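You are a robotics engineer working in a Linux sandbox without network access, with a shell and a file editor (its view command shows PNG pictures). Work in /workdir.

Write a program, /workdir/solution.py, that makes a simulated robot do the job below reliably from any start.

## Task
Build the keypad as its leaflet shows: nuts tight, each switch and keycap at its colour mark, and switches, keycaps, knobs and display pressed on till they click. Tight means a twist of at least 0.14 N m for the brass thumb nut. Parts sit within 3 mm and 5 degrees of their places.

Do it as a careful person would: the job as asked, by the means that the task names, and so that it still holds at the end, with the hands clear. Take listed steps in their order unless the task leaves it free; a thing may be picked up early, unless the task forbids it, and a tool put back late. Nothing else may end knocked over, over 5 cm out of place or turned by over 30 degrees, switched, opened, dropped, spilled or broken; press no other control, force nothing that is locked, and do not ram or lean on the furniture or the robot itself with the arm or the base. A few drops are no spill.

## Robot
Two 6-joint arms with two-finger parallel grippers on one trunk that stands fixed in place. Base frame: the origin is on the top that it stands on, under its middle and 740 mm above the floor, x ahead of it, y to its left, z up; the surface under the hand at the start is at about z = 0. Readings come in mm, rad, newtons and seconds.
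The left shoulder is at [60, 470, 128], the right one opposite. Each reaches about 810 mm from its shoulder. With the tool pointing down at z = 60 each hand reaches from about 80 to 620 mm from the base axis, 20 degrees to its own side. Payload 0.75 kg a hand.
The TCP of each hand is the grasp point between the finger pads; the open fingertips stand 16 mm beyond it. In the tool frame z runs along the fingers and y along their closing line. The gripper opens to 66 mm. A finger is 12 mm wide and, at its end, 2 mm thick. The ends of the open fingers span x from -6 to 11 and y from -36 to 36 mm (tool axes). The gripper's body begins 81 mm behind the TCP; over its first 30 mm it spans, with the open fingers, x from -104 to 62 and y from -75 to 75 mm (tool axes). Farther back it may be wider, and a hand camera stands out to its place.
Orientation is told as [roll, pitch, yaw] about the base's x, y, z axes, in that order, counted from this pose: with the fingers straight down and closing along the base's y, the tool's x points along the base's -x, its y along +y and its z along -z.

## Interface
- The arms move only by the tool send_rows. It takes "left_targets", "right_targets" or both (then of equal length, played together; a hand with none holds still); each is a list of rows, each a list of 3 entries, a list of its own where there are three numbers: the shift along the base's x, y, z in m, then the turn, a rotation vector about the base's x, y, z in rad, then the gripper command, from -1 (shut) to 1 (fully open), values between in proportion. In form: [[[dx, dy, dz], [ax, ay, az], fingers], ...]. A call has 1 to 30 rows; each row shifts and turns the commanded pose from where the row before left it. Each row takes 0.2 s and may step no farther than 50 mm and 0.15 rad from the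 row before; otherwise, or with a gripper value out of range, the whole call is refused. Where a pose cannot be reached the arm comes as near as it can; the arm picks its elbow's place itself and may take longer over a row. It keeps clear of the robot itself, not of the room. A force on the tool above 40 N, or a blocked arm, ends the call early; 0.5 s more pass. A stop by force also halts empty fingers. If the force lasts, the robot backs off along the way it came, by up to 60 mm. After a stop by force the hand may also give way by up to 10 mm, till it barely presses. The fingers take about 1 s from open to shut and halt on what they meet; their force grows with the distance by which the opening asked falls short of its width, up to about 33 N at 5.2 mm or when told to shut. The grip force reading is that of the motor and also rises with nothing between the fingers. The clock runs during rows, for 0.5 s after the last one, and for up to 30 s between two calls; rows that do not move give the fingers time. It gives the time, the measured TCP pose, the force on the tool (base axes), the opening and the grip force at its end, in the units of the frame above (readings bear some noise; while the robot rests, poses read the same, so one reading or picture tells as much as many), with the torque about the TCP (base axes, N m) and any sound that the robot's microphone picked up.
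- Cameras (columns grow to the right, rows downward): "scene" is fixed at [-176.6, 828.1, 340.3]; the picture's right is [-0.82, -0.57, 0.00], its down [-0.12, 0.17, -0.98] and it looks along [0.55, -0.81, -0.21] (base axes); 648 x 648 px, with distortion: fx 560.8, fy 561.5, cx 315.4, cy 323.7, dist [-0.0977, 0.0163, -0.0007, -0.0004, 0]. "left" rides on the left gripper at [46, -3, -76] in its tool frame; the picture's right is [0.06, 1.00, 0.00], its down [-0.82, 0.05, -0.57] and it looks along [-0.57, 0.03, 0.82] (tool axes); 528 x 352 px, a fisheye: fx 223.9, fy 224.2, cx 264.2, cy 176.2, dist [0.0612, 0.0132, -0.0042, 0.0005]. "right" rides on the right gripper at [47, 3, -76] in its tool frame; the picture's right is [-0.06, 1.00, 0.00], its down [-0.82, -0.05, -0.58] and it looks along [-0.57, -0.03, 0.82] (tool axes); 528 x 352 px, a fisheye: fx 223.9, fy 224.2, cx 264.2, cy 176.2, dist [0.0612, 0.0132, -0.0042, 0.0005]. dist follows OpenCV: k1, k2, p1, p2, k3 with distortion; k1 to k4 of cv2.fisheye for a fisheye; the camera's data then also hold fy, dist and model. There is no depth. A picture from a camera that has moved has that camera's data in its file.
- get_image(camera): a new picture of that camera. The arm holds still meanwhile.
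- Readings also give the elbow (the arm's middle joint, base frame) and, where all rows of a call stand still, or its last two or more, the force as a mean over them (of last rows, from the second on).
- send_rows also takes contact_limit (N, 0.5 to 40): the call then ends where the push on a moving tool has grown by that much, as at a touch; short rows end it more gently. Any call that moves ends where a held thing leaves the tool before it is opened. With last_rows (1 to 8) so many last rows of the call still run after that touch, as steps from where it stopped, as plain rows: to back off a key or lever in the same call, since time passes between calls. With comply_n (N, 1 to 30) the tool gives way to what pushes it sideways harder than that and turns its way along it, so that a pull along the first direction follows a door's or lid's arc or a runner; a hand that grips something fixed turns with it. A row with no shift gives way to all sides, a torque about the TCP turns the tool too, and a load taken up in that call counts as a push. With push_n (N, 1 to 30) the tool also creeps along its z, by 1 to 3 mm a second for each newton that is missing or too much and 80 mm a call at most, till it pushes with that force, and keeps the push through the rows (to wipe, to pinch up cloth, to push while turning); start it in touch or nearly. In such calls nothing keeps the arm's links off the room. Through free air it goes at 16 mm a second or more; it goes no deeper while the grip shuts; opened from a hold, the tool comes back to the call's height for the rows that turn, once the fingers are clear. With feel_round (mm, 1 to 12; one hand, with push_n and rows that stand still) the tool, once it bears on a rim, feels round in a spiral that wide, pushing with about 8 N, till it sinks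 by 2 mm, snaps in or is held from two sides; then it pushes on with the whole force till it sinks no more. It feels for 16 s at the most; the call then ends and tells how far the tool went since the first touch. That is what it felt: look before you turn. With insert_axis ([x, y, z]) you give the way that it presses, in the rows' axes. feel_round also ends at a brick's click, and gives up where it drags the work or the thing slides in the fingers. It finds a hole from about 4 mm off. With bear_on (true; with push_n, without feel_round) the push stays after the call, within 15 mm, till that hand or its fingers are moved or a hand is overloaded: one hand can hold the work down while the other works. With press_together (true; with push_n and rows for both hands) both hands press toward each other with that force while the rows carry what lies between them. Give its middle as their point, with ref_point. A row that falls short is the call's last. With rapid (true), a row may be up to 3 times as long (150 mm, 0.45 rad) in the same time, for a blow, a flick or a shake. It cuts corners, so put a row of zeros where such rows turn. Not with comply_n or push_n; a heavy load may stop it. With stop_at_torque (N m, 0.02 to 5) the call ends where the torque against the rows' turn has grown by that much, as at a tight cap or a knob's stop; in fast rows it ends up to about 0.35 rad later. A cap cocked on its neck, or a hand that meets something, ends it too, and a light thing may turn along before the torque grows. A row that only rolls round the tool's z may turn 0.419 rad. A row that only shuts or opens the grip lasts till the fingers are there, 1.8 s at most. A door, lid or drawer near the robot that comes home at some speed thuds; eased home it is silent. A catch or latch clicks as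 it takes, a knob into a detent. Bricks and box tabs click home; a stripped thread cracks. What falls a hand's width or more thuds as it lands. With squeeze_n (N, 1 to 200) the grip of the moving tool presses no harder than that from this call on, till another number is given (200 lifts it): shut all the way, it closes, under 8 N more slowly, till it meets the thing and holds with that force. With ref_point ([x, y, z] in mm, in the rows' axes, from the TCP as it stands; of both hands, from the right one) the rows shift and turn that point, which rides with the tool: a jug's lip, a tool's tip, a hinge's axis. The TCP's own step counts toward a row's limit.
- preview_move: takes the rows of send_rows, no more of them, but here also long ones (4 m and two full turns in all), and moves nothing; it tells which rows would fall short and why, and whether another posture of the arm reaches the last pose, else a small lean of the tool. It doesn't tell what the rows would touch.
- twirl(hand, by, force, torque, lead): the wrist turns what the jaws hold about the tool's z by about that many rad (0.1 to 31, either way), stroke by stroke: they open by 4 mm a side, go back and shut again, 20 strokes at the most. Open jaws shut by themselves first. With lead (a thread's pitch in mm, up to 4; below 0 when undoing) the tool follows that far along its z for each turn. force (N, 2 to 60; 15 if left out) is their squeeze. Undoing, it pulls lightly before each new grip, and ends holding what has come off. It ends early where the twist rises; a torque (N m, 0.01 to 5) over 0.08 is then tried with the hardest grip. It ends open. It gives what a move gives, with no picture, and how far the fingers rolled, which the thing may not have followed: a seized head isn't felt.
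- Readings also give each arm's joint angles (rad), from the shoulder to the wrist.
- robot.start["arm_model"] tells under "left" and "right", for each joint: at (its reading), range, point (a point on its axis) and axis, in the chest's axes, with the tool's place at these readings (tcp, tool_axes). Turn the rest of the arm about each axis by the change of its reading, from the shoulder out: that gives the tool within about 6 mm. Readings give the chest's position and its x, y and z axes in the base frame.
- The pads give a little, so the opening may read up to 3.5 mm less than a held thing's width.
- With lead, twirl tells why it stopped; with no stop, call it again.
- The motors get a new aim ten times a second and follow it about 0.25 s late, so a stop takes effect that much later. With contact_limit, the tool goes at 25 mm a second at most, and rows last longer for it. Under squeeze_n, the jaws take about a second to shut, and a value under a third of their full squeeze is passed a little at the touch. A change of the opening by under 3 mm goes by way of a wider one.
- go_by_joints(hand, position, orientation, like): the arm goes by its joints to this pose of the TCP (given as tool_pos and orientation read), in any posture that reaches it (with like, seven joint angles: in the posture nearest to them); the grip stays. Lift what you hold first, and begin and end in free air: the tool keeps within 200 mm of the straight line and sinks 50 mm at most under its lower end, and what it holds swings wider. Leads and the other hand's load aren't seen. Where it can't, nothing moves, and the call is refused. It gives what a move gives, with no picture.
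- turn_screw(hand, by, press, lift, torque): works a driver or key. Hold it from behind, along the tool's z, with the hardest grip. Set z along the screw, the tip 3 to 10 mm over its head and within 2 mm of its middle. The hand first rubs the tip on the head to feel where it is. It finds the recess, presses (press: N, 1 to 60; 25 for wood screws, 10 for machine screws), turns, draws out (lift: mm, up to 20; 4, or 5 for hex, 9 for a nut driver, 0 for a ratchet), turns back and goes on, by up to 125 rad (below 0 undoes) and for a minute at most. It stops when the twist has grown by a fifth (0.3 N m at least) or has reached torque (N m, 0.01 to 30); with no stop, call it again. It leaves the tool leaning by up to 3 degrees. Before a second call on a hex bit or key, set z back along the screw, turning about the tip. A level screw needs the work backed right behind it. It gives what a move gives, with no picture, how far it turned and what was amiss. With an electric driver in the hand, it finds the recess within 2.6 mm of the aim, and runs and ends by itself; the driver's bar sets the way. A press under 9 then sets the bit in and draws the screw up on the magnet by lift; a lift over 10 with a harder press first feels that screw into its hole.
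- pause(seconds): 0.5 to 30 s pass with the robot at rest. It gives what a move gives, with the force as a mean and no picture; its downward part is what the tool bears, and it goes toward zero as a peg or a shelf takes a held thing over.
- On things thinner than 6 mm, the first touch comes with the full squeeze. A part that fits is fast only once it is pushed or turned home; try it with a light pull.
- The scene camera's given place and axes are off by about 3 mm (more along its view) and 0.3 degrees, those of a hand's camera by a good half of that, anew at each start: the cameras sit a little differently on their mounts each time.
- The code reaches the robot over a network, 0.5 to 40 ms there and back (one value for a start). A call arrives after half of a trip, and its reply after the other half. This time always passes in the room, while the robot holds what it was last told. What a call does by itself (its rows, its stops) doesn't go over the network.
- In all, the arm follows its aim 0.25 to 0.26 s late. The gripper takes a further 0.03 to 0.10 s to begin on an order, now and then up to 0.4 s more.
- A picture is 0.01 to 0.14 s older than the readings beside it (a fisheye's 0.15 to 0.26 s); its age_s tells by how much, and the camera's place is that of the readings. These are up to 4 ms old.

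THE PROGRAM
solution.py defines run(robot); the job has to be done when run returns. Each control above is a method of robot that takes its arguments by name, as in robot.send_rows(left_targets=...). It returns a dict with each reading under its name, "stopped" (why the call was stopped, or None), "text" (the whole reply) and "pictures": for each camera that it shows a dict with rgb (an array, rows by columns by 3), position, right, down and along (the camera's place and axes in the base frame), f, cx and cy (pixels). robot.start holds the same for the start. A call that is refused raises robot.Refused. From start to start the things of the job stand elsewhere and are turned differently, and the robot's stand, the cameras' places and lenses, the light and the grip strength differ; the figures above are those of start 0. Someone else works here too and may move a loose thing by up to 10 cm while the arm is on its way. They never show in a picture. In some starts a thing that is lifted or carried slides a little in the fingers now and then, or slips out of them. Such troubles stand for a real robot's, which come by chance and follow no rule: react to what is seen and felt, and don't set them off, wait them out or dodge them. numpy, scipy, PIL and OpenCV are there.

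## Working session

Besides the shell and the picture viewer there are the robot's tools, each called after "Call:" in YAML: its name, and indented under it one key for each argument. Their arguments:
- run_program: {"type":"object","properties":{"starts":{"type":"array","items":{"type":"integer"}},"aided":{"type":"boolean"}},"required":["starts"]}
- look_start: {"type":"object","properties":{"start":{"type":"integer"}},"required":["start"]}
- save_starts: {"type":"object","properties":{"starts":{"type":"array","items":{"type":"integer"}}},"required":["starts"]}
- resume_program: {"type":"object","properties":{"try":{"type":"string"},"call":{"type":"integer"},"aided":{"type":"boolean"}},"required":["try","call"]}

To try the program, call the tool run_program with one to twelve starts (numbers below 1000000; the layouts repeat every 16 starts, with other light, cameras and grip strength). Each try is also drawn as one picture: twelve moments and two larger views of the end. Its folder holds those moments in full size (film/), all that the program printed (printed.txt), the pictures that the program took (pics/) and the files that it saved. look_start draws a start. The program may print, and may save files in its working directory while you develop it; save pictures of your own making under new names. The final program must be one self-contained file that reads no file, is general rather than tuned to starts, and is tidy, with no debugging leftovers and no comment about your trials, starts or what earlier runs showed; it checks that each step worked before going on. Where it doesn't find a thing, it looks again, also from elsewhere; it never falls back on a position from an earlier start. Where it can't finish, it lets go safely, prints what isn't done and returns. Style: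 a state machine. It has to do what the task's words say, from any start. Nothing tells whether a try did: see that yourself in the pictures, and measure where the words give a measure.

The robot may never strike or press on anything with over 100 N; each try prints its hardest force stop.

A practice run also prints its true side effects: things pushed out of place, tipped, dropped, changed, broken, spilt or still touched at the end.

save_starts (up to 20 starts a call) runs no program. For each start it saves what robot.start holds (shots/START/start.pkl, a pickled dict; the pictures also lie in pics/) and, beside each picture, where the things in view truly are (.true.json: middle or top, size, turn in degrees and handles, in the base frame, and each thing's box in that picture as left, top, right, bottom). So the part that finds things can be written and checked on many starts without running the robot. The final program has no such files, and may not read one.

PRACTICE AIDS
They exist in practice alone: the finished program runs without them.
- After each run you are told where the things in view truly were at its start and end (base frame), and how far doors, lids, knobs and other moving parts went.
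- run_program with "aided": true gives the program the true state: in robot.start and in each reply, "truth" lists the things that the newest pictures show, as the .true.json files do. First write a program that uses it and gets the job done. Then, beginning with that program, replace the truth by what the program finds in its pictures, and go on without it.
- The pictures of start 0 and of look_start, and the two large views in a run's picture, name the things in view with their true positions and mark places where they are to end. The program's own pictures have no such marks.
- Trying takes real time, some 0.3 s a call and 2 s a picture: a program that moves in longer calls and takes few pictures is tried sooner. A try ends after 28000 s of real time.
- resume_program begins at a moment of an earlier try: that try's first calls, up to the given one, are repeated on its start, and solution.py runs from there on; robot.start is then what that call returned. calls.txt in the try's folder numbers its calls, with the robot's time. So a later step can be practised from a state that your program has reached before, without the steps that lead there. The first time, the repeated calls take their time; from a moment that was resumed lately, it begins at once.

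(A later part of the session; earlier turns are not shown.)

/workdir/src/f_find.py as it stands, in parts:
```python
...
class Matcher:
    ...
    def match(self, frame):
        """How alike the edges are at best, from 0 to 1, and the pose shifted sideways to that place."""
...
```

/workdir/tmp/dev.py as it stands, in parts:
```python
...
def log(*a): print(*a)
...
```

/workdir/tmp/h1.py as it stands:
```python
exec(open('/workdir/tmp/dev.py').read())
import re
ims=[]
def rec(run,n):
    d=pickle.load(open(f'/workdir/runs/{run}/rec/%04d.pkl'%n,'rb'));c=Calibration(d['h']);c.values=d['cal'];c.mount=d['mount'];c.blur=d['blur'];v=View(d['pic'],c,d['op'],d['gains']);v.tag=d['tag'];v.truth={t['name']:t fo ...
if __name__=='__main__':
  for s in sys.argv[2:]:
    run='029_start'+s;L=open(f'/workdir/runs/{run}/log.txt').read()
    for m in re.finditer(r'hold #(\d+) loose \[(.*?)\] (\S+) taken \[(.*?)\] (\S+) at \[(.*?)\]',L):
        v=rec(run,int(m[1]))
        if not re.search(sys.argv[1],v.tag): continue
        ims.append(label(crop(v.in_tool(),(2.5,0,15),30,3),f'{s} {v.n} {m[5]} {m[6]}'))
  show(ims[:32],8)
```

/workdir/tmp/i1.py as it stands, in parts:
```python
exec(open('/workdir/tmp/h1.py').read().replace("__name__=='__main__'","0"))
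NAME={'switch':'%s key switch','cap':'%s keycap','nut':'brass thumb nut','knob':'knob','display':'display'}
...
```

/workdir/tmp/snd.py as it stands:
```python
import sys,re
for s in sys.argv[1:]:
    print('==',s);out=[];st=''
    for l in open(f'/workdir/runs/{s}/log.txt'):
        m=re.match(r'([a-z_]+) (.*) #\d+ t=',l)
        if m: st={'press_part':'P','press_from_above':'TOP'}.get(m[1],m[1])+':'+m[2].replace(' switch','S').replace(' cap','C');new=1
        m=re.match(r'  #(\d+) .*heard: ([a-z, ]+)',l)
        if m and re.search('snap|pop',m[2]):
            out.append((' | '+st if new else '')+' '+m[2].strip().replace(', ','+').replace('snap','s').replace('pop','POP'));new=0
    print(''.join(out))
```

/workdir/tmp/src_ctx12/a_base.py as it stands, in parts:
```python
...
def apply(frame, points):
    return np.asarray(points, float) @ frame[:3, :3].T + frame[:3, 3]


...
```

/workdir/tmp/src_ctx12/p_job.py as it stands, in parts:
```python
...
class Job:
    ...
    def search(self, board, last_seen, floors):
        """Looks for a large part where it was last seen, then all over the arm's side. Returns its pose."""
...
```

```bash
cd /workdir; python3 tmp/snd.py 029_start48 029_start52 029_start53 029_start56 029_start58 029_start60 029_start61 029_start63 | cut -c1-900
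```

```text
== 029_start48
 | P:redS s | P:brownS s | P:whiteS s | P:greenS s | P:yellowS s | P:redC s | P:whiteC s | P:greenC s | P:yellowC s | P:purple display s | P:grey knob s | P:grey knob s
== 029_start52
 | P:redS s | P:brownS s | P:blueS s | P:whiteS s | P:greenS s | P:yellowS s | P:redC POP s s | P:brownC s | P:blueC s | P:whiteC s | P:greenC POP s+s | P:yellowC s | P:purple display s | P:grey knob s | P:grey knob s
== 029_start53
 | P:redS s | P:brownS s | P:blueS s | P:whiteS s | P:greenS s | P:yellowS s | P:redC s | P:brownC s | P:blueC s | P:whiteC s | align_part:greenC POP | P:greenC s s | P:yellowC POP s s | P:purple display s | P:grey knob s | P:grey knob s
== 029_start56
 | P:redS s | P:brownS s | P:blueS s | P:whiteS s | P:greenS s | P:yellowS s | P:redC s POP | P:brownC s | P:blueC s | P:whiteC POP s s | TOP:blueC POP | TOP:brownC POP | TOP:whiteC POP | P:greenC s POP | align_part:yellowC POP | P:yellowC s s
== 029_start58
 | P:redS s | P:brownS s | P:blueS s | P:whiteS s | P:greenS s | P:yellowS s | P:redC s | P:brownC s | P:blueC s | P:whiteC POP s s | P:greenC s | P:yellowC s | align_part:purple display POP+POP | P:purple display s | TOP:blueC POP | TOP:brownC POP | TOP:redC POP | TOP:whiteC POP | TOP:greenC s+s POP | TOP:yellowC POP | P:grey knob s | find_part:grey knob POP | find_part:grey knob POP+s POP | find_part:grey knob POP+s | check_part:blueC POP | TOP:redC POP+s | check_part:brownC POP | check_part:brownS s
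== 029_start60
 | P:redS s | P:brownS s | P:whiteS s | P:greenS s | P:yellowS s | P:redC s | P:brownC s | P:whiteC s | P:greenC s | P:yellowC POP s s | align_part:purple display POP+POP+POP | TOP:yellowC POP | TOP:greenC POP | TOP:whiteS s | TOP:redC POP
== 029_start61
 | P:redS s | P:brownS s | P:whiteS s | P:greenS s | P:yellowS s | P:redC POP s s | P:brownC s | P:whiteC s stopped in row | P:greenC POP s s POP | TOP:whiteC POP | TOP:brownC POP | TOP:redC POP | P:yellowC s POP | P:purple display s stopped in row | P:grey knob s | P:grey knob s
== 029_start63
 | P:redS s | P:brownS s | P:blueS s | P:whiteS s | P:greenS s | P:yellowS s | P:redC s | P:brownC s POP | TOP:redC POP | P:blueC POP s s | P:whiteC POP s s | TOP:blueC POP | TOP:whiteC POP | P:greenC s | P:yellowC s | align_part:purple display POP | align_part:purple display POP | check_part:brass nut POP | check_part:greenC POP | TOP:greenS s | check_part:yellowS POP | TOP:yellowS s
```

```bash
cd /workdir; cat tmp/pp.py; grep -n -A12 "^press_from_above" runs/029_start56/log.txt | cut -c1-220 | head -60; grep -n -A8 "^press_part red cap" runs/029_start56/log.txt | cut -c1-220; grep -n -A8 "^press_part green cap" runs/029_start56/log.txt | cut -c1-220
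```

```text
import sys,re
for s in sys.argv[2:]:
    print('==',s);cur=[]
    def flush():
        if cur and re.search(sys.argv[1],cur[0]):
            o=[re.sub(r' cpu.*','',cur[0])]
            for l in cur[1:]:
                if 'heard' in l or 'stopped' in l: o.append(re.sub(r' *send_rows +\| (heard: )?',':',l.strip())[:40])
                elif 'press lightly' in l: o.append('['+' '.join(l.split()[3:][-5:])+']')
                elif re.match(r'  (pressed|top press|felt round)',l): o.append(re.sub(r' +',' ',l.strip()))
            print(' '.join(o).replace('press_from_above','TOP').replace('press_part ',''))
    for l in open(f'/workdir/runs/{s}/log.txt'):
        if re.match(r'[a-z_]+ .* t=',l): flush();cur=[l.strip()]
        else: cur.append(l)
    flush()
513:press_from_above red cap #861 t=1643 cpu=170 wall=2750
514-    land 0 [ 0.3 -0.4  3.2  0.7 -0.3  0.4]
515-    land 1 [-1.2  0.1  1.4 -0.3  0.2 -0.2]
516-    land 2 [ 0.3  0.7 -0.4  0.1 -0.3 -0. ]
517-    press lightly 0.0 1.5/1 3.2/-1 5.2/1 8.3/-1 8.7/2 8.9/3 10.2/9 10.3/10 10.3/12 10.3/11 10.3/14 10.4/17 10.4/17 10.4/20
518-  top press 0 [ 0.7 -2.6 -0.5]
519-DONE red cap failures 0
520-  awkward 0.08 goal None None
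521-check_part brown switch #882 t=1676 cpu=170 wall=2805
522-  case #884 [299.1 -11.1  10.3] [ -0.1  -0.1 144.5] by [ 0.5 -0.  -0. ] 0.80 0.68 [162  44] [198  60] newest 0.80
523-  on seat 0.92 [0.  0.5] brown
524:press_from_above brown switch #884 t=1678 cpu=171 wall=2808
525-    land 0 [-0.5  0.3  1.3  0.  -0.1  0. ]
526-    press lightly 0.0 0.2/0 3.4/0 4.9/1 6.7/1 8.7/5 8.8/10 8.8/10 8.8/12 8.8/15 8.8/13 8.8/15 8.9/19 8.9/20 8.9/24
527-  top press 0 [ 0.1 -0.7  0.1]
528-DONE brown switch failures 2
529-  awkward 0.09 goal None None
530-check_part blue switch #903 t=1705 cpu=171 wall=2851
531-  case #905 [299.  -11.1  10.7] [ -0.   -0.1 144.5] by [0.1 0.1 0.4] 0.84 0.65 [207  48] [241  69] newest 0.84
532-  on seat 0.99 [0.  0.5] blue
533:press_from_above blue switch #905 t=1707 cpu=171 wall=2855
534-    land 0 [ 0.4  0.5  2.7  0.6 -0.2  0.3]
535-    land 1 [-0.3  0.6  1.9 -0.1 -0.3 -0. ]
536-    press lightly 0.0 0.2/0 3.6/-1 5.2/-0 5.9/0 7.3/-1 8.7/5 8.7/8 8.7/10 8.8/12 8.8/14 8.8/14 8.8/16 8.8/17 8.8/21
537-  top press 0 [ 0.  -1.9  0.5]
538-DONE blue switch failures 1
539-  awkward 0.09 goal None None
540-check_part white switch #925 t=1737 cpu=171 wall=2897
541-  case #927 [299.9 -11.3   9.9] [ -0.2   0.2 144.6] by [-0.8 -0.4 -0.8] 0.77 0.47 [183  35] [233  69] newest 0.78
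542-  on seat 0.83 [ 0.5 -0. ] white
543:press_from_above white switch #927 t=1743 cpu=172 wall=2903
544-    land 0 [ 1.2  0.   3.6  0.3 -0.2  0.3]
545-    land 1 [-0.6  0.3 -3.1 -0.2  0.1 -0.4]
546-    land 2 [-0.3 -0.7 -3.3 -0.2  0.2  0.2]
547-    press lightly 0.0 2.1/0 5.9/0 7.8/0 10.5/0 12.8/-0 13.1/5 13.2/10 13.2/12 13.2/12 13.2/13 13.2/16 13.2/17 13.2/19 13.3/22
548-  top press 0 [-0.7 -0.6 -0.2]
549-DONE white switch failures 0
550-  awkward 0.07 goal None None
551-check_part green switch #948 t=1776 cpu=172 wall=2944
552-  case #950 [299.9 -10.8   9.9] [ -0.1   0.2 144.6] by [ 0.3 -0.4  0. ] 0.73 0.30 [154  21] [207  66] newest 0.73
553-  case #950 [299.9 -10.8   9.9] [ -0.2   0.2 144.6] by [ 0.3 -0.4  0. ] 0.73 0.30 [155  21] [206  66] newest 0.75
554-  case #950 [299.9 -10.8  10. ] [ -0.2   0.2 144.6] by [ 0.2 -0.4  0.1] 0.73 0.28 [153  20] [206  66] newest 0.74
555-  on seat 0.96 [0.5 0.4] green
556:press_from_above green switch #950 t=1778 cpu=173 wall=2948
557-    land 0 [ 0.6  0.5  4.6  0.1 -0.2  0.1]
558-    land 1 [-0.4  0.1  2.5 -0.   0.3 -0.3]
559-    press lightly 0.0 0.4/1 3.1/0 3.2/1 3.4/1 7.0/1 7.2/6 7.2/8 7.2/9 7.3/13 7.3/13 7.3/14 7.3/14 7.3/17 7.4/20 7.4/22
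560-  top press 0 [-0.1  2.1 -1. ]
561-DONE green switch failures 0
562-  awkward 0.07 goal None None
563-check_part yellow switch #971 t=1810 cpu=173 wall=2988
564-  case #973 [299.7 -10.8   9.1] [ -0.1   0.1 144.3] by [ 0.2  0.1 -0.9] 0.77 0.32 [131  19] [165  54] newest 0.77
565-  case #973 [299.7 -10.8   9.1] [ -0.1   0.1 144.3] by [ 0.2  0.1 -0.9] 0.76 0.32 [130  19] [165  54] newest 0.77
566-  case #973 [299.7 -10.8   9.1] [ -0.1   0.1 144.3] by [ 0.2  0.1 -0.9] 0.76 0.32 [130  19] [165  54] newest 0.77
567-  on seat 1.00 [0.5 0.4] yellow
568:press_from_above yellow switch #973 t=1812 cpu=174 wall=2992
569-    land 0 [ 0.8 -0.3  6.2  0.2 -0.3 -0.3]
570-    land 1 [-0.6  0.2  4.2  0.2 -0.1  0.4]
571-    land 2 [ 0.  -0.7 -2.3 -0.3  0.3  0.1]
572-    press lightly 0.0 0.7/1 3.3/1 4.2/0 6.2/1 8.6/1 9.5/1 11.1/6 11.2/11 11.2/11 11.2/11 11.2/14 11.2/17 11.2/16 11.2/18 11.3/19 11.3/22
505:press_part red cap #849 t=1630 cpu=170 wall=2724
506-  #856 send_rows  | heard: snap
507-    press lightly 11.4 1.0/1 4.0/2 5.1/1 5.9/0 8.5/2 8.8/9 9.7/10
508-  #857 send_rows  | heard: pop
509-  pressed 1 [-0.   1.3  0.5]
510-check_part red cap #859 t=1642 cpu=170 wall=2746
511-  case #861 [299.5 -11.4  10.3] [ -0.   -0.1 144.5] by [-0.2  0.  -0.1] 0.84 0.46 [166  31] [193  63] newest 0.85
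512-  on seat 1.01 [0.  0.5] red
513-press_from_above red cap #861 t=1643 cpu=170 wall=2750
867:press_part green cap #1471 t=2687 cpu=244 wall=4502
868-  #1478 send_rows  | heard: snap
869-    press lightly 10.6 0.4/1 3.3/0 5.1/1 6.9/1 7.3/4 7.4/9 8.3/9 8.3/8 8.4/14
870-  #1481 send_rows  | heard: pop
871-  pressed 1 [0.8 0.7 2.3]
872-check_part green cap #1483 t=2701 cpu=244 wall=4539
873-  case #1485 [300.5  -9.2   9.6] [ -0.2   0.2 144.3] by [-0.  -0.  -0.2] 0.74 0.33 [155  24] [204  68] newest 0.75
874-  case #1485 [300.5  -9.2   9.6] [ -0.2   0.2 144.3] by [-0.  -0.  -0.2] 0.75 0.33 [156  24] [204  68] newest 0.75
875-  case #1485 [300.5  -9.2   9.5] [ -0.2   0.2 144.3] by [ 0.  -0.  -0.2] 0.74 0.33 [155  24] [204  68] newest 0.74
```

```bash
cd /workdir; python3 - <<'EOF'
import re,glob
for f in sorted(glob.glob('runs/02[89]_start*/log.txt')):
    L=open(f).read()
    blocks=re.split(r'\n(?=[a-z_]+ .* t=\d+ cpu)',L)
    for b in blocks:
        if re.match(r'(press_from_above|press_part) \w+ cap',b) and 'pop' in b:
            n0=int(re.search(r'#(\d+)',b)[1]);
            top=b.startswith('press_from')
            first=n0+1+(1+len(re.findall(r'land \d',b)) if top else 0)
            m=re.search(r'press lightly \S+ (.*)',b)
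            if not m: continue
            seq=m[1].split()
            ev={int(a):s for a,s in re.findall(r'#(\d+) send_rows +\| (?:heard: )?(.*)',b)}
            out=[s+('<'+ev[first+i][:18].upper()+'>' if first+i in ev else '') for i,s in enumerate(seq)]
            rest=['%+d:%s'%(k-first-len(seq),v[:12]) for k,v in ev.items() if k>=first+len(seq) or k<first]
            print(f[6:16],'TOP' if top else 'P',b.split()[1],' '.join(out[2:]),rest,(re.search(r'(?:pressed|top press) (.*)',b) or [0,0])[1])
EOF
```

```text
28_start35 P white 6.7/1 6.9/4 7.0/8 8.0/11<SNAP> ['+2:pop, pop'] True [0.2 1.1 1.8]
28_start39 P white 7.5/1 7.9/5 8.9/10<SNAP> ['+2:pop, pop'] True [0.8 0.2 0.7]
29_start51 P white 6.0/3 7.1/5<SNAP> 7.2/8 8.5/10<SNAP> [] 2 [0.2 0.7 1.6]
29_start52 P red 8.1/0 9.1/1<POP> 10.1/2<SNAP> 10.3/7 11.4/10<SNAP> [] 2 [-1.8  0.3 -1.5]
29_start52 P green 8.1/1 8.8/5 11.6/3<POP> 12.5/10<SNAP, SNAP> [] 2 [ 1.4  0.3 -1.6]
29_start53 P yellow 4.1/1<POP> 5.3/6<SNAP> 6.6/9<SNAP> [] 2 [0.9 0.6 1.5]
29_start56 P red 5.1/1 5.9/0 8.5/2 8.8/9 9.7/10<SNAP> ['+0:pop'] 1 [-0.   1.3  0.5]
29_start56 P white 4.4/1 5.9/1 6.5/2 7.8/4<POP> 9.2/9<SNAP> 10.1/13<SNAP> [] 2 [0.7 0.3 1.3]
29_start56 TOP blue 4.4/1 5.1/2 8.2/1 9.5/5 9.6/8 10.0/11<POP> 10.1/11 10.1/13 10.2/13 10.2/16 10.2/17 10.5/19 [] 0 [ 0.7 -2.5 -0.3]
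29_start56 TOP brown 5.3/-0 7.8/0 10.5/-1 12.2/4 12.2/5 12.7/10<POP> 12.7/10 12.8/12 12.8/14 12.8/14 12.9/17 12.8/18 [] 0 [ 0.8 -2.2 -0.9]
29_start56 TOP white 6.2/0 8.5/1 11.6/0 12.1/8 12.1/10 12.3/10<POP> 12.3/11 12.3/14 12.4/13 12.4/14 12.4/16 12.4/19 [] 0 [-1.1  0.6 -1.2]
29_start56 P green 5.1/1 6.9/1 7.3/4 7.4/9 8.3/9<SNAP> 8.3/8 8.4/14 ['+0:pop'] 1 [0.8 0.7 2.3]
29_start57 P brown 5.6/0 7.2/0 8.6/3 8.7/2 8.8/5 8.9/8 10.2/11<SNAP> ['+0:pop'] 1 [0.7 1.  6.3]
29_start57 TOP red 7.3/0 8.5/-0 9.1/1 9.6/5 9.6/6 9.6/8 9.7/8 10.0/8<POP> 10.1/12 10.2/12 10.2/13 10.2/12 10.2/13 10.2/16 10.1/19 [] 0 [ 0.3 -1.9 -4.8]
29_start57 P blue 5.1/1 7.4/0 8.8/1 9.0/1 9.3/7 9.2/9 10.2/11<SNAP> ['+0:pop'] 1 [-0.3  0.8  4.9]
29_start57 TOP green 3.6/2 3.8/4 5.0/6 5.0/9 5.1/11 5.2/10 5.2/13 5.2/16 5.2/17 5.2/18 ['-16:pop, snap'] 1 [-0.4  2.4 -2.6]
29_start57 TOP white 2.0/6 2.0/8 2.0/10 2.1/8 2.1/13 2.2/15 2.2/13 2.3/16 2.2/18 ['-16:pop'] 0 [-0.4  2.6 -1.9]
29_start58 P white 7.8/2<POP> 8.4/4<SNAP> 8.6/7 9.7/11<SNAP> [] 2 [1.  0.8 0.7]
29_start58 TOP blue 7.0/-0 8.9/6 8.9/10 8.9/12 8.9/12 9.2/14<POP> 9.3/16 9.3/16 9.4/18 9.4/22 [] 0 [ 0.1 -0.5 -1.4]
29_start58 TOP brown 5.9/-0 7.5/4 7.5/8 8.1/9<POP> 8.1/10 8.1/14 8.1/13 8.1/17 8.2/18 8.2/21 [] 0 [-0.6  0.9 -1.2]
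29_start58 TOP red 6.2/-0 7.5/6 7.5/10 7.5/11 7.5/13 8.0/15<POP> 8.0/16 8.0/17 8.1/20 [] 0 [-0.6  0.5 -1.7]
29_start58 TOP white 6.9/-0 7.2/6 7.3/10 7.3/9 7.3/11 7.3/14 7.6/16<POP> 7.6/18 7.6/18 [] 0 [ 0.2 -0.7 -1.7]
29_start58 TOP green 7.6/-0 8.3/6 8.3/9 8.3/10 9.0/13<POP> 9.0/14 9.0/14 9.1/17 9.1/19 ['-14:snap, snap'] 2 [ 0.3 -0.6 -1.5]
29_start58 TOP yellow 7.2/2 7.2/8 7.2/9 7.2/12 7.2/14 7.7/15<POP> 7.7/15 7.7/18 7.7/19 [] 0 [ 0.3 -0.4 -1.9]
29_start58 TOP red 7.2/1 10.0/2 12.7/2 15.6/2 17.0/3 17.4/2 19.0/5 ['-12:pop, snap'] 1 [ 2.1 -1.3  9.6]
29_start59 P brown 6.6/-0<POP> 6.9/3 8.5/8<SNAP> 9.3/10<SNAP> [] 2 [-0.1 -0.   0.1]
29_start59 P white 5.8/1 8.4/-0 9.0/2 9.3/8 10.2/6<SNAP> ['+0:pop'] 1 [0.1 1.1 1.6]
29_start59 TOP blue 5.7/1 7.8/0 9.1/6 9.1/10 9.1/6 9.7/10<POP> 9.8/12 9.8/14 9.9/16 9.9/16 9.9/18 [] 0 [ 0.6 -1.9 -0.6]
29_start59 TOP brown 4.6/0 7.1/0 9.1/0 9.4/5 9.5/10 9.6/7<POP> 9.7/13 9.8/12 9.8/13 9.7/17 9.7/18 9.8/21 [] 0 [ 0.8 -1.6  0.1]
29_start59 TOP red 3.7/2 7.1/1 8.6/1 10.0/3 10.0/6 10.1/11 10.5/9<POP> 10.5/13 10.5/15 10.5/16 10.5/18 10.5/20 [] 0 [-0.5 -1.5 -0.7]
29_start59 P yellow 2.8/0 3.1/-0 5.9/4<SNAP> 6.1/7 7.3/8<SNAP> 7.3/12 ['+0:pop'] 2 [1.1 0.4 4. ]
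29_start60 P yellow 6.3/2<POP> 7.7/6<SNAP> 7.8/9 9.0/11<SNAP> [] 2 [ 0.7 -0.1  0.6]
29_start60 TOP yellow 7.3/1 7.7/6 7.7/9 8.4/10<POP> 8.4/14 8.5/16 8.5/18 8.5/17 8.6/19 [] 0 [ 0.6 -0.  -0.8]
29_start60 TOP green 5.5/-0 7.4/0 8.5/4 8.6/8 9.0/8<POP> 9.0/13 9.1/10 9.1/14 9.1/18 9.2/18 9.2/20 [] 0 [ 0.6 -0.8 -0.9]
29_start60 TOP red 5.3/-0 7.4/1 8.9/6 9.0/7<POP> 9.1/10 9.2/12 9.2/10 9.3/14 9.3/16 9.3/18 9.1/21 [] 0 [-0.4  1.7 -0.5]
29_start61 P red 5.4/1 5.7/1 8.1/0 9.4/3<POP> 10.3/4<SNAP> 10.5/9 11.3/10<SNAP> [] 2 [-1.5  2.1 -1.8]
29_start61 P green 5.9/0 7.1/0 8.2/-0 9.7/1<POP> 11.3/5<SNAP> 11.5/8 12.2/9<SNAP> ['+0:pop'] 2 [ 1.7  0.7 -0. ]
29_start61 TOP white 4.8/-0 5.8/-0 9.3/0 9.6/5 9.7/8 9.8/8 10.2/11<POP> 10.2/10 10.2/13 10.3/14 10.3/14 10.3/17 10.1/19 [] 0 [-0.6  1.9 -2.1]
29_start61 TOP brown 5.4/1 6.9/0 7.1/1 8.7/1 9.7/6 9.8/9 9.8/11 9.9/12 10.2/13<POP> 10.2/11 10.2/14 10.2/17 10.3/19 [] 0 [ 1.1 -2.3 -3.1]
29_start61 TOP red 6.2/2 6.3/7 6.3/9 6.7/6<POP> 6.7/11 6.8/13 6.8/15 6.8/14 6.8/17 6.9/18 6.9/19 [] 0 [ 0.3 -0.7 -2.1]
29_start61 P yellow 3.6/-0 6.1/0 7.0/-0 9.6/-1 9.9/-0 10.7/6 10.9/8 12.0/10<SNAP> 12.0/8 12.0/11 12.1/13 12.1/17 ['+0:pop'] 1 [ 2.   0.5 -0.2]
29_start63 P brown 7.4/-0 9.2/3 9.3/6 10.0/9<SNAP> ['+1:pop'] 1 [-0.7  0.3  1.1]
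29_start63 TOP red 5.2/1 6.5/1 8.2/1 10.2/4 10.4/10 10.9/8<POP> 10.9/9 10.9/14 11.0/15 11.0/17 11.1/18 11.1/19 [] 0 [-0.5  0.9 -0.5]
29_start63 P blue 7.5/1 9.5/1 12.0/2<POP> 12.1/8<SNAP> 12.9/11<SNAP> 12.9/10 12.9/12 12.9/16 [] 2 [-2.  -0.  -2.5]
29_start63 P white 7.8/1 9.1/0<POP> 10.1/4 11.3/6<SNAP> 12.0/10<SNAP> 12.1/12 12.1/13 12.1/14 [] 2 [ 1.4  0.3 -2.4]
29_start63 TOP blue 8.2/-1 9.1/6 9.2/10 9.3/12 9.3/12 9.7/14<POP> 9.8/16 9.8/18 9.9/20 [] 0 [-0.4  1.7 -0.5]
29_start63 TOP white 5.1/1 5.4/3 5.6/9 5.7/8 5.7/11 5.8/15 5.8/17 5.8/18 5.8/22 ['-14:pop'] 0 [ 0.4 -2.9 -1.4]
```

```bash
cd /workdir; grep -n -A7 "^find_part grey knob" runs/029_start58/log.txt | cut -c1-200 | tail -42; python3 - <<'EOF'
exec(open('/workdir/tmp/h1.py').read().replace("__name__=='__main__'","0"))
L=open('/workdir/runs/029_start58/log.txt').read()
for m in re.finditer(r"inspect \('knob', 'grey'\) \[(.*?)\] \[([\d, ]+)\]",L):
    for n in m[2].split(','):
        v=rec('029_start58',int(n));print(m[1],n,apply(v.tool,(0,0,16)).round())
EOF
```

```text
831-  #1355 preview_move  | every row is in reach
832-  inspect ('knob', 'grey') [ 467. -259.   11.] [1358, 1361] {'capwhi': 0.67, 'nutbra': 0.69, 'knogre': np.float64(0.52)} [ 456.6 -253.     5.5] [28.5  1.3 46. ]
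833:find_part grey knob #1361 t=2597 cpu=267 wall=4459
834-  #1362 preview_move  | every row is in reach
835-  #1365 preview_move  | every row is in reach
836-  inspect ('knob', 'grey') [ 181. -394.   12.] [1364, 1367] {'capwhi': 0.67, 'knogre': np.float64(0.53)} [ 187.5 -404.9   12.1] [ 79.5   0.9 -89.3]
837:find_part grey knob #1367 t=2609 cpu=272 wall=4484
838-  #1368 preview_move  | every row is in reach
839-  #1371 preview_move  | every row is in reach
840-  inspect ('knob', 'grey') [ 187. -418.   12.] [1370, 1373] {'capwhi': 0.54, 'knogre': np.float64(0.56)} [ 182.4 -411.6    9.9] [ 24.    1.5 140.7]
841:find_part grey knob #1373 t=2618 cpu=276 wall=4504
842-  #1374 preview_move  | every row is in reach
843-  inspect ('knob', 'grey') [257.  36.  34.] [1376, 1379] {'capgre': 0.66, 'knogre': np.float64(0.33)} [246.6  26.   25.6] [17.1 -6.6 62.6]
844:find_part grey knob #1379 t=2636 cpu=279 wall=4546
845-  inspect ('knob', 'grey') [245.  59.  13.] [1381, 1384] {} 
846-TROUBLE the grey knob is not where it had been 
847-trouble in find_part: the grey knob is not where it had been
848-recover grey knob #1392 t=2672 cpu=291 wall=4697
849-  awkward 0.07 goal None None
850:find_part grey knob #1393 t=2684 cpu=291 wall=4731
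851-  #1396 preview_move  | every row is in reach
852-  #1397 send_rows  | heard: pop
853-  inspect ('knob', 'grey') [230. 109.  12.] [1395, 1398] {'capwhi': 0.5, 'knogre': np.float64(0.35)} [245.7 113.1   8.9] [ 30.5  -8.1 -46. ]
854:find_part grey knob #1398 t=2692 cpu=293 wall=4773
855-  #1399 preview_move  | every row is in reach
856-  #1400 send_rows  | heard: pop, snap
857-  #1402 preview_move  | every row is in reach
858-  #1403 send_rows  | heard: pop
859-  inspect ('knob', 'grey') [199.  20.  33.] [1401, 1404] {'knogre': np.float64(0.3)} [200.1  36.1  29.4] [ 22.3   3.5 -89.3]
860:find_part grey knob #1404 t=2700 cpu=295 wall=4823
861-  #1405 preview_move  | every row is in reach
862-  #1406 send_rows  | heard: pop, snap
863-  #1408 preview_move  | every row is in reach
864-  inspect ('knob', 'grey') [141.  27.   8.] [1407, 1410] {'capgre': 0.54, 'dispur': 0.85} 
865:find_part grey knob #1410 t=2713 cpu=297 wall=4867
866-TROUBLE the grey knob had to be searched for anew 
867-trouble in find_part: the grey knob had to be searched for anew
868-recover grey knob #1442 t=2761 cpu=310 wall=4984
869-  awkward 0.07 goal None None
870-check_part yellow cap #1443 t=2775 cpu=310 wall=4997
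871-  case #1445 [297.  -14.8   9.1] [ -0.   -0.  -23.5] by [-1.2 -0.1 -0. ] 0.04 0.04 [6 2] [155  42] newest 0.03
872-  case #1445 [297.9 -15.9   9.1] [  0.   0. -23.] by [ 0.1 -0.6 -0. ] 0.04 0.02 [6 1] [160  42] newest 0.04
 440. -301.   15. 1149 [ 446. -306.   14.]
 473. -257.    9. 1189 [ 470. -256.    8.]
 473. -257.    9.  1192 [ 472. -261.    7.]
 463. -261.   11. 1203 [ 462. -263.    9.]
 463. -261.   11.  1206 [ 463. -266.    7.]
 184. -392.   12. 1209 [ 189. -394.   12.]
 184. -392.   12.  1212 [ 188. -393.   10.]
 184. -416.   12. 1215 [ 188. -417.   10.]
 184. -416.   12.  1218 [ 188. -417.   11.]
403.  77.  12. 1222 [402.  71.   9.]
403.  77.  12.  1224 [402.  72.  10.]
168. 108.  12. 1228 [173. 100.   9.]
168. 108.  12.  1231 [167.  74.   8.]
 466. -259.   11. 1268 [ 465. -262.    8.]
 466. -259.   11.  1271 [ 466. -265.    7.]
 463. -261.   11. 1282 [ 461. -265.    8.]
 463. -261.   11.  1285 [ 464. -270.    8.]
 464. -261.   11. 1296 [ 462. -268.    8.]
 464. -261.   11.  1299 [ 466. -272.    8.]
215.  24.  28. 1301 [240. -17.  32.]
215.  24.  28.  1303 [249.   7.  33.]
 181. -392.   12. 1306 [ 186. -398.   10.]
 181. -392.   12.  1309 [ 187. -399.   10.]
446. -76.  12. 1312 [451. -91.   7.]
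446. -76.  12.  1315 [447. -83.   8.]
 186. -418.   12. 1318 [ 191. -424.   11.]
 186. -418.   12.  1321 [ 192. -424.   11.]
 467. -259.   11. 1358 [ 466. -267.    8.]
 467. -259.   11.  1361 [ 468. -270.    7.]
 181. -394.   12. 1364 [ 188. -402.    9.]
 181. -394.   12.  1367 [ 188. -401.    9.]
 187. -418.   12. 1370 [ 194. -425.   10.]
 187. -418.   12.  1373 [ 193. -425.   10.]
257.  36.  34. 1376 [261.  20.  24.]
257.  36.  34.  1379 [256.  24.  27.]
245.  59.  13. 1381 [246.  48.  25.]
245.  59.  13.  1384 [247.  46.   8.]
230. 109.  12. 1395 [228. 105.  27.]
230. 109.  12.  1398 [201.  49.  26.]
199.  20.  33. 1401 [198.  23.  28.]
199.  20.  33.  1404 [196.  14.  28.]
141.  27.   8. 1407 [156.  33.  27.]
141.  27.   8.  1410 [174.  16.  20.]
```

```bash
cd /workdir; python3 - <<'EOF'
exec(open('/workdir/tmp/h1.py').read().replace("__name__=='__main__'","0"))
for f in sorted(glob.glob('/workdir/runs/029_start*/log.txt')):
    run=f.split('/')[3];L=open(f).read();o=[]
    for m in re.finditer(r"inspect \(.*?\) \[(.*?)\] \[([\d, ]+)\]",L):
        n=m[2].split(',')[0]
        v=rec(run,int(n));o.append('%s:%.0f'%(n,apply(v.tool,(0,0,16))[2]-float(m[1].split()[2])))
    print(run,*o)
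EOF
```

```text
029_start48 99:30 123:30 317:27 415:30 515:32 540:29 573:36 600:29 628:26 661:27 689:25 826:33 895:32 926:31 955:33 984:28 1012:28 1040:25 1070:26 1097:28 1159:33 1184:33 1234:32 1265:29 1292:30 1317:29 1347:26 1380:24 1408:22 1443:22
029_start51 97:29 124:28 297:27 386:31 427:28 440:26 466:31 515:22 528:22 530:20 555:28 557:34 559:35 563:33 567:34 571:33 607:26 612:21 616:32 621:33 657:25 662:33 666:30 702:36 729:31 753:32 784:35 815:31 844:28 879:29 926:42 973:33 1025:33 1076:32 1126:32 1156:32 1188:31 1213:30 1241:36 1276:30 1305:33 1336:26 1360:32
029_start52 222:23 290:29 318:24 412:34 506:32 534:28 560:27 588:29 613:33 639:34 665:28 668:37 700:31 726:31 753:25 784:27 813:26 835:33 896:32 921:34 949:30 977:26 1009:29 1037:29 1064:25 1091:26 1113:34 1168:34 1192:34 1219:31 1248:31 1276:29 1309:29
029_start53 246:33 345:28 447:36 475:27 504:31 527:35 558:31 589:34 604:33 620:27 651:26 672:27 677:34 685:35 697:22 701:27 740:26 745:34 775:34 806:31 841:25 875:28 904:22 932:19 965:33 1033:36 1051:33 1078:32 1105:36 1145:27 1181:25 1212:24 1243:21 1275:18
029_start56 217:30 318:31 525:34 560:27 595:32 623:32 651:28 681:27 705:25 736:22 767:25 802:19 833:19 998:12 1029:11 1057:19 1083:33 1110:31 1143:26 1453:14 1623:11
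029_start57 220:27 327:26 430:33 464:31 497:28 524:31 549:31 573:38 598:34 632:30 655:33 678:32 704:36 740:30 773:27 801:26 831:24 1027:18 1280:6 1306:3 1596:30 1600:11 1606:22 1612:31
029_start58 94:29 116:30 263:30 359:31 462:32 489:31 516:31 551:29 580:28 609:26 637:24 666:23 694:20 725:19 752:18 783:16 817:14 842:13 1149:-1 1189:-1 1203:-2 1209:-0 1215:-2 1222:-3 1228:-3 1268:-3 1282:-3 1296:-3 1301:4 1306:-2 1312:-5 1318:-1 1358:-3 1364:-3 1370:-2 1376:-10 1381:12 1395:15 1401:-5 1407:19
029_start59 120:31 328:29 369:22 382:24 406:27 504:31 507:31 511:28 550:29 580:32 693:33 722:29 749:29 785:28 811:27 842:26 872:26 911:21 936:20 969:18 998:19 1026:16 1060:16 1137:30 1453:22 1498:18
029_start60 204:27 301:27 408:35 440:29 475:29 509:33 513:27 551:38 590:39 629:38 668:34 707:31 746:37 785:36 824:31 851:32 879:35 911:30 938:29 975:25 1005:24 1048:22 1079:15 1106:16 1135:18 1426:21 1430:12 1434:23 1439:25
029_start61 233:31 260:29 363:29 459:40 489:34 516:30 548:27 577:29 597:28 617:28 637:28 657:28 677:28 697:26 717:26 737:27 757:28 787:27 816:22 847:21 881:21 905:33 934:33 967:31 992:31 1026:33 1307:24 1461:17 1491:32 1531:30
029_start62
029_start63 260:24 376:25 466:33 497:26 525:27 553:28 593:29 619:28 645:25 672:23 699:22 729:23 741:23 902:17 1030:11 1281:1 1307:3 1336:0 1375:0
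```

```bash
cd /workdir; ls runs/029_start58 | head; sed -n 462,492p runs/029_start58/calls.txt | cut -c1-260; grep -n "#4[6-9][0-9] " runs/029_start58/log.txt | cut -c1-150
```

```text
calls.txt
film
film.png
log.txt
pics
printed.txt
rec
solution.py
462 892.7 s get_image
463 900.3 s send_rows
464 901.0 s send_rows
465 901.0 s get_image
466 904.1 s send_rows
467 904.1 s get_image
468 907.4 s send_rows
469 908.5 s send_rows
470 909.4 s send_rows
471 910.8 s send_rows
472 911.9 s send_rows
473 918.0 s send_rows
474 918.0 s get_image
475 922.1 s send_rows
476 922.1 s get_image
477 925.4 s send_rows
478 925.4 s get_image
479 928.9 s send_rows
480 930.0 s send_rows
481 931.1 s send_rows
482 932.3 s send_rows
483 933.4 s send_rows
484 934.5 s send_rows
485 935.2 s send_rows
486 936.4 s send_rows
487 937.9 s send_rows
488 940.1 s send_rows
489 940.1 s get_image
490 947.8 s send_rows
491 947.9 s get_image
492 951.1 s send_rows
233:find_part red switch #460 t=889 cpu=100 wall=1431
235:pick_part red switch #462 t=893 cpu=100 wall=1437
237:  pre #465 [ 239.4 -292.3    8. ] [0.  0.  0.1] 1.01
239:  pre #467 [ 239.4 -292.1    8. ] [0. 0. 0.] 0.95
242:check_hold red switch #472 t=912 cpu=101 wall=1464
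243:  hold #474 loose [ 0.  -0.1 -0.2 -0.1 -0.1  0.1] 0.67 taken [-0.1 -0.1 -0. ] 0.68 at [ 3.5 -0.1 23.3]
245:align_part red switch #474 t=918 cpu=102 wall=1476
246:  case #476 [297.7 -18.8   9.6] [ -0.   -0.1 -22.2] by [ 0.8 -0.2  0.6] 0.81 0.68 [117  25] [139  32] newest 0.82
247:  case #478 [297.4 -18.8   9.8] [ -0.   -0.2 -22.3] by [-0.2 -0.2  0.2] 0.80 0.80 [238  66] [291  77] newest 0.82
250:press_part red switch #479 t=929 cpu=102 wall=1494
251:  #484 send_rows  | heard: snap
256:find_part brown switch #487 t=938 cpu=102 wall=1507
258:pick_part brown switch #489 t=940 cpu=103 wall=1511
260:  pre #491 [ 218.2 -131.6    8. ] [ 0.   0.  23.2] 0.95
262:  pre #493 [ 218.6 -131.3    8. ] [ 0.   0.  22.8] 0.84
265:check_hold brown switch #498 t=959 cpu=104 wall=1538
```

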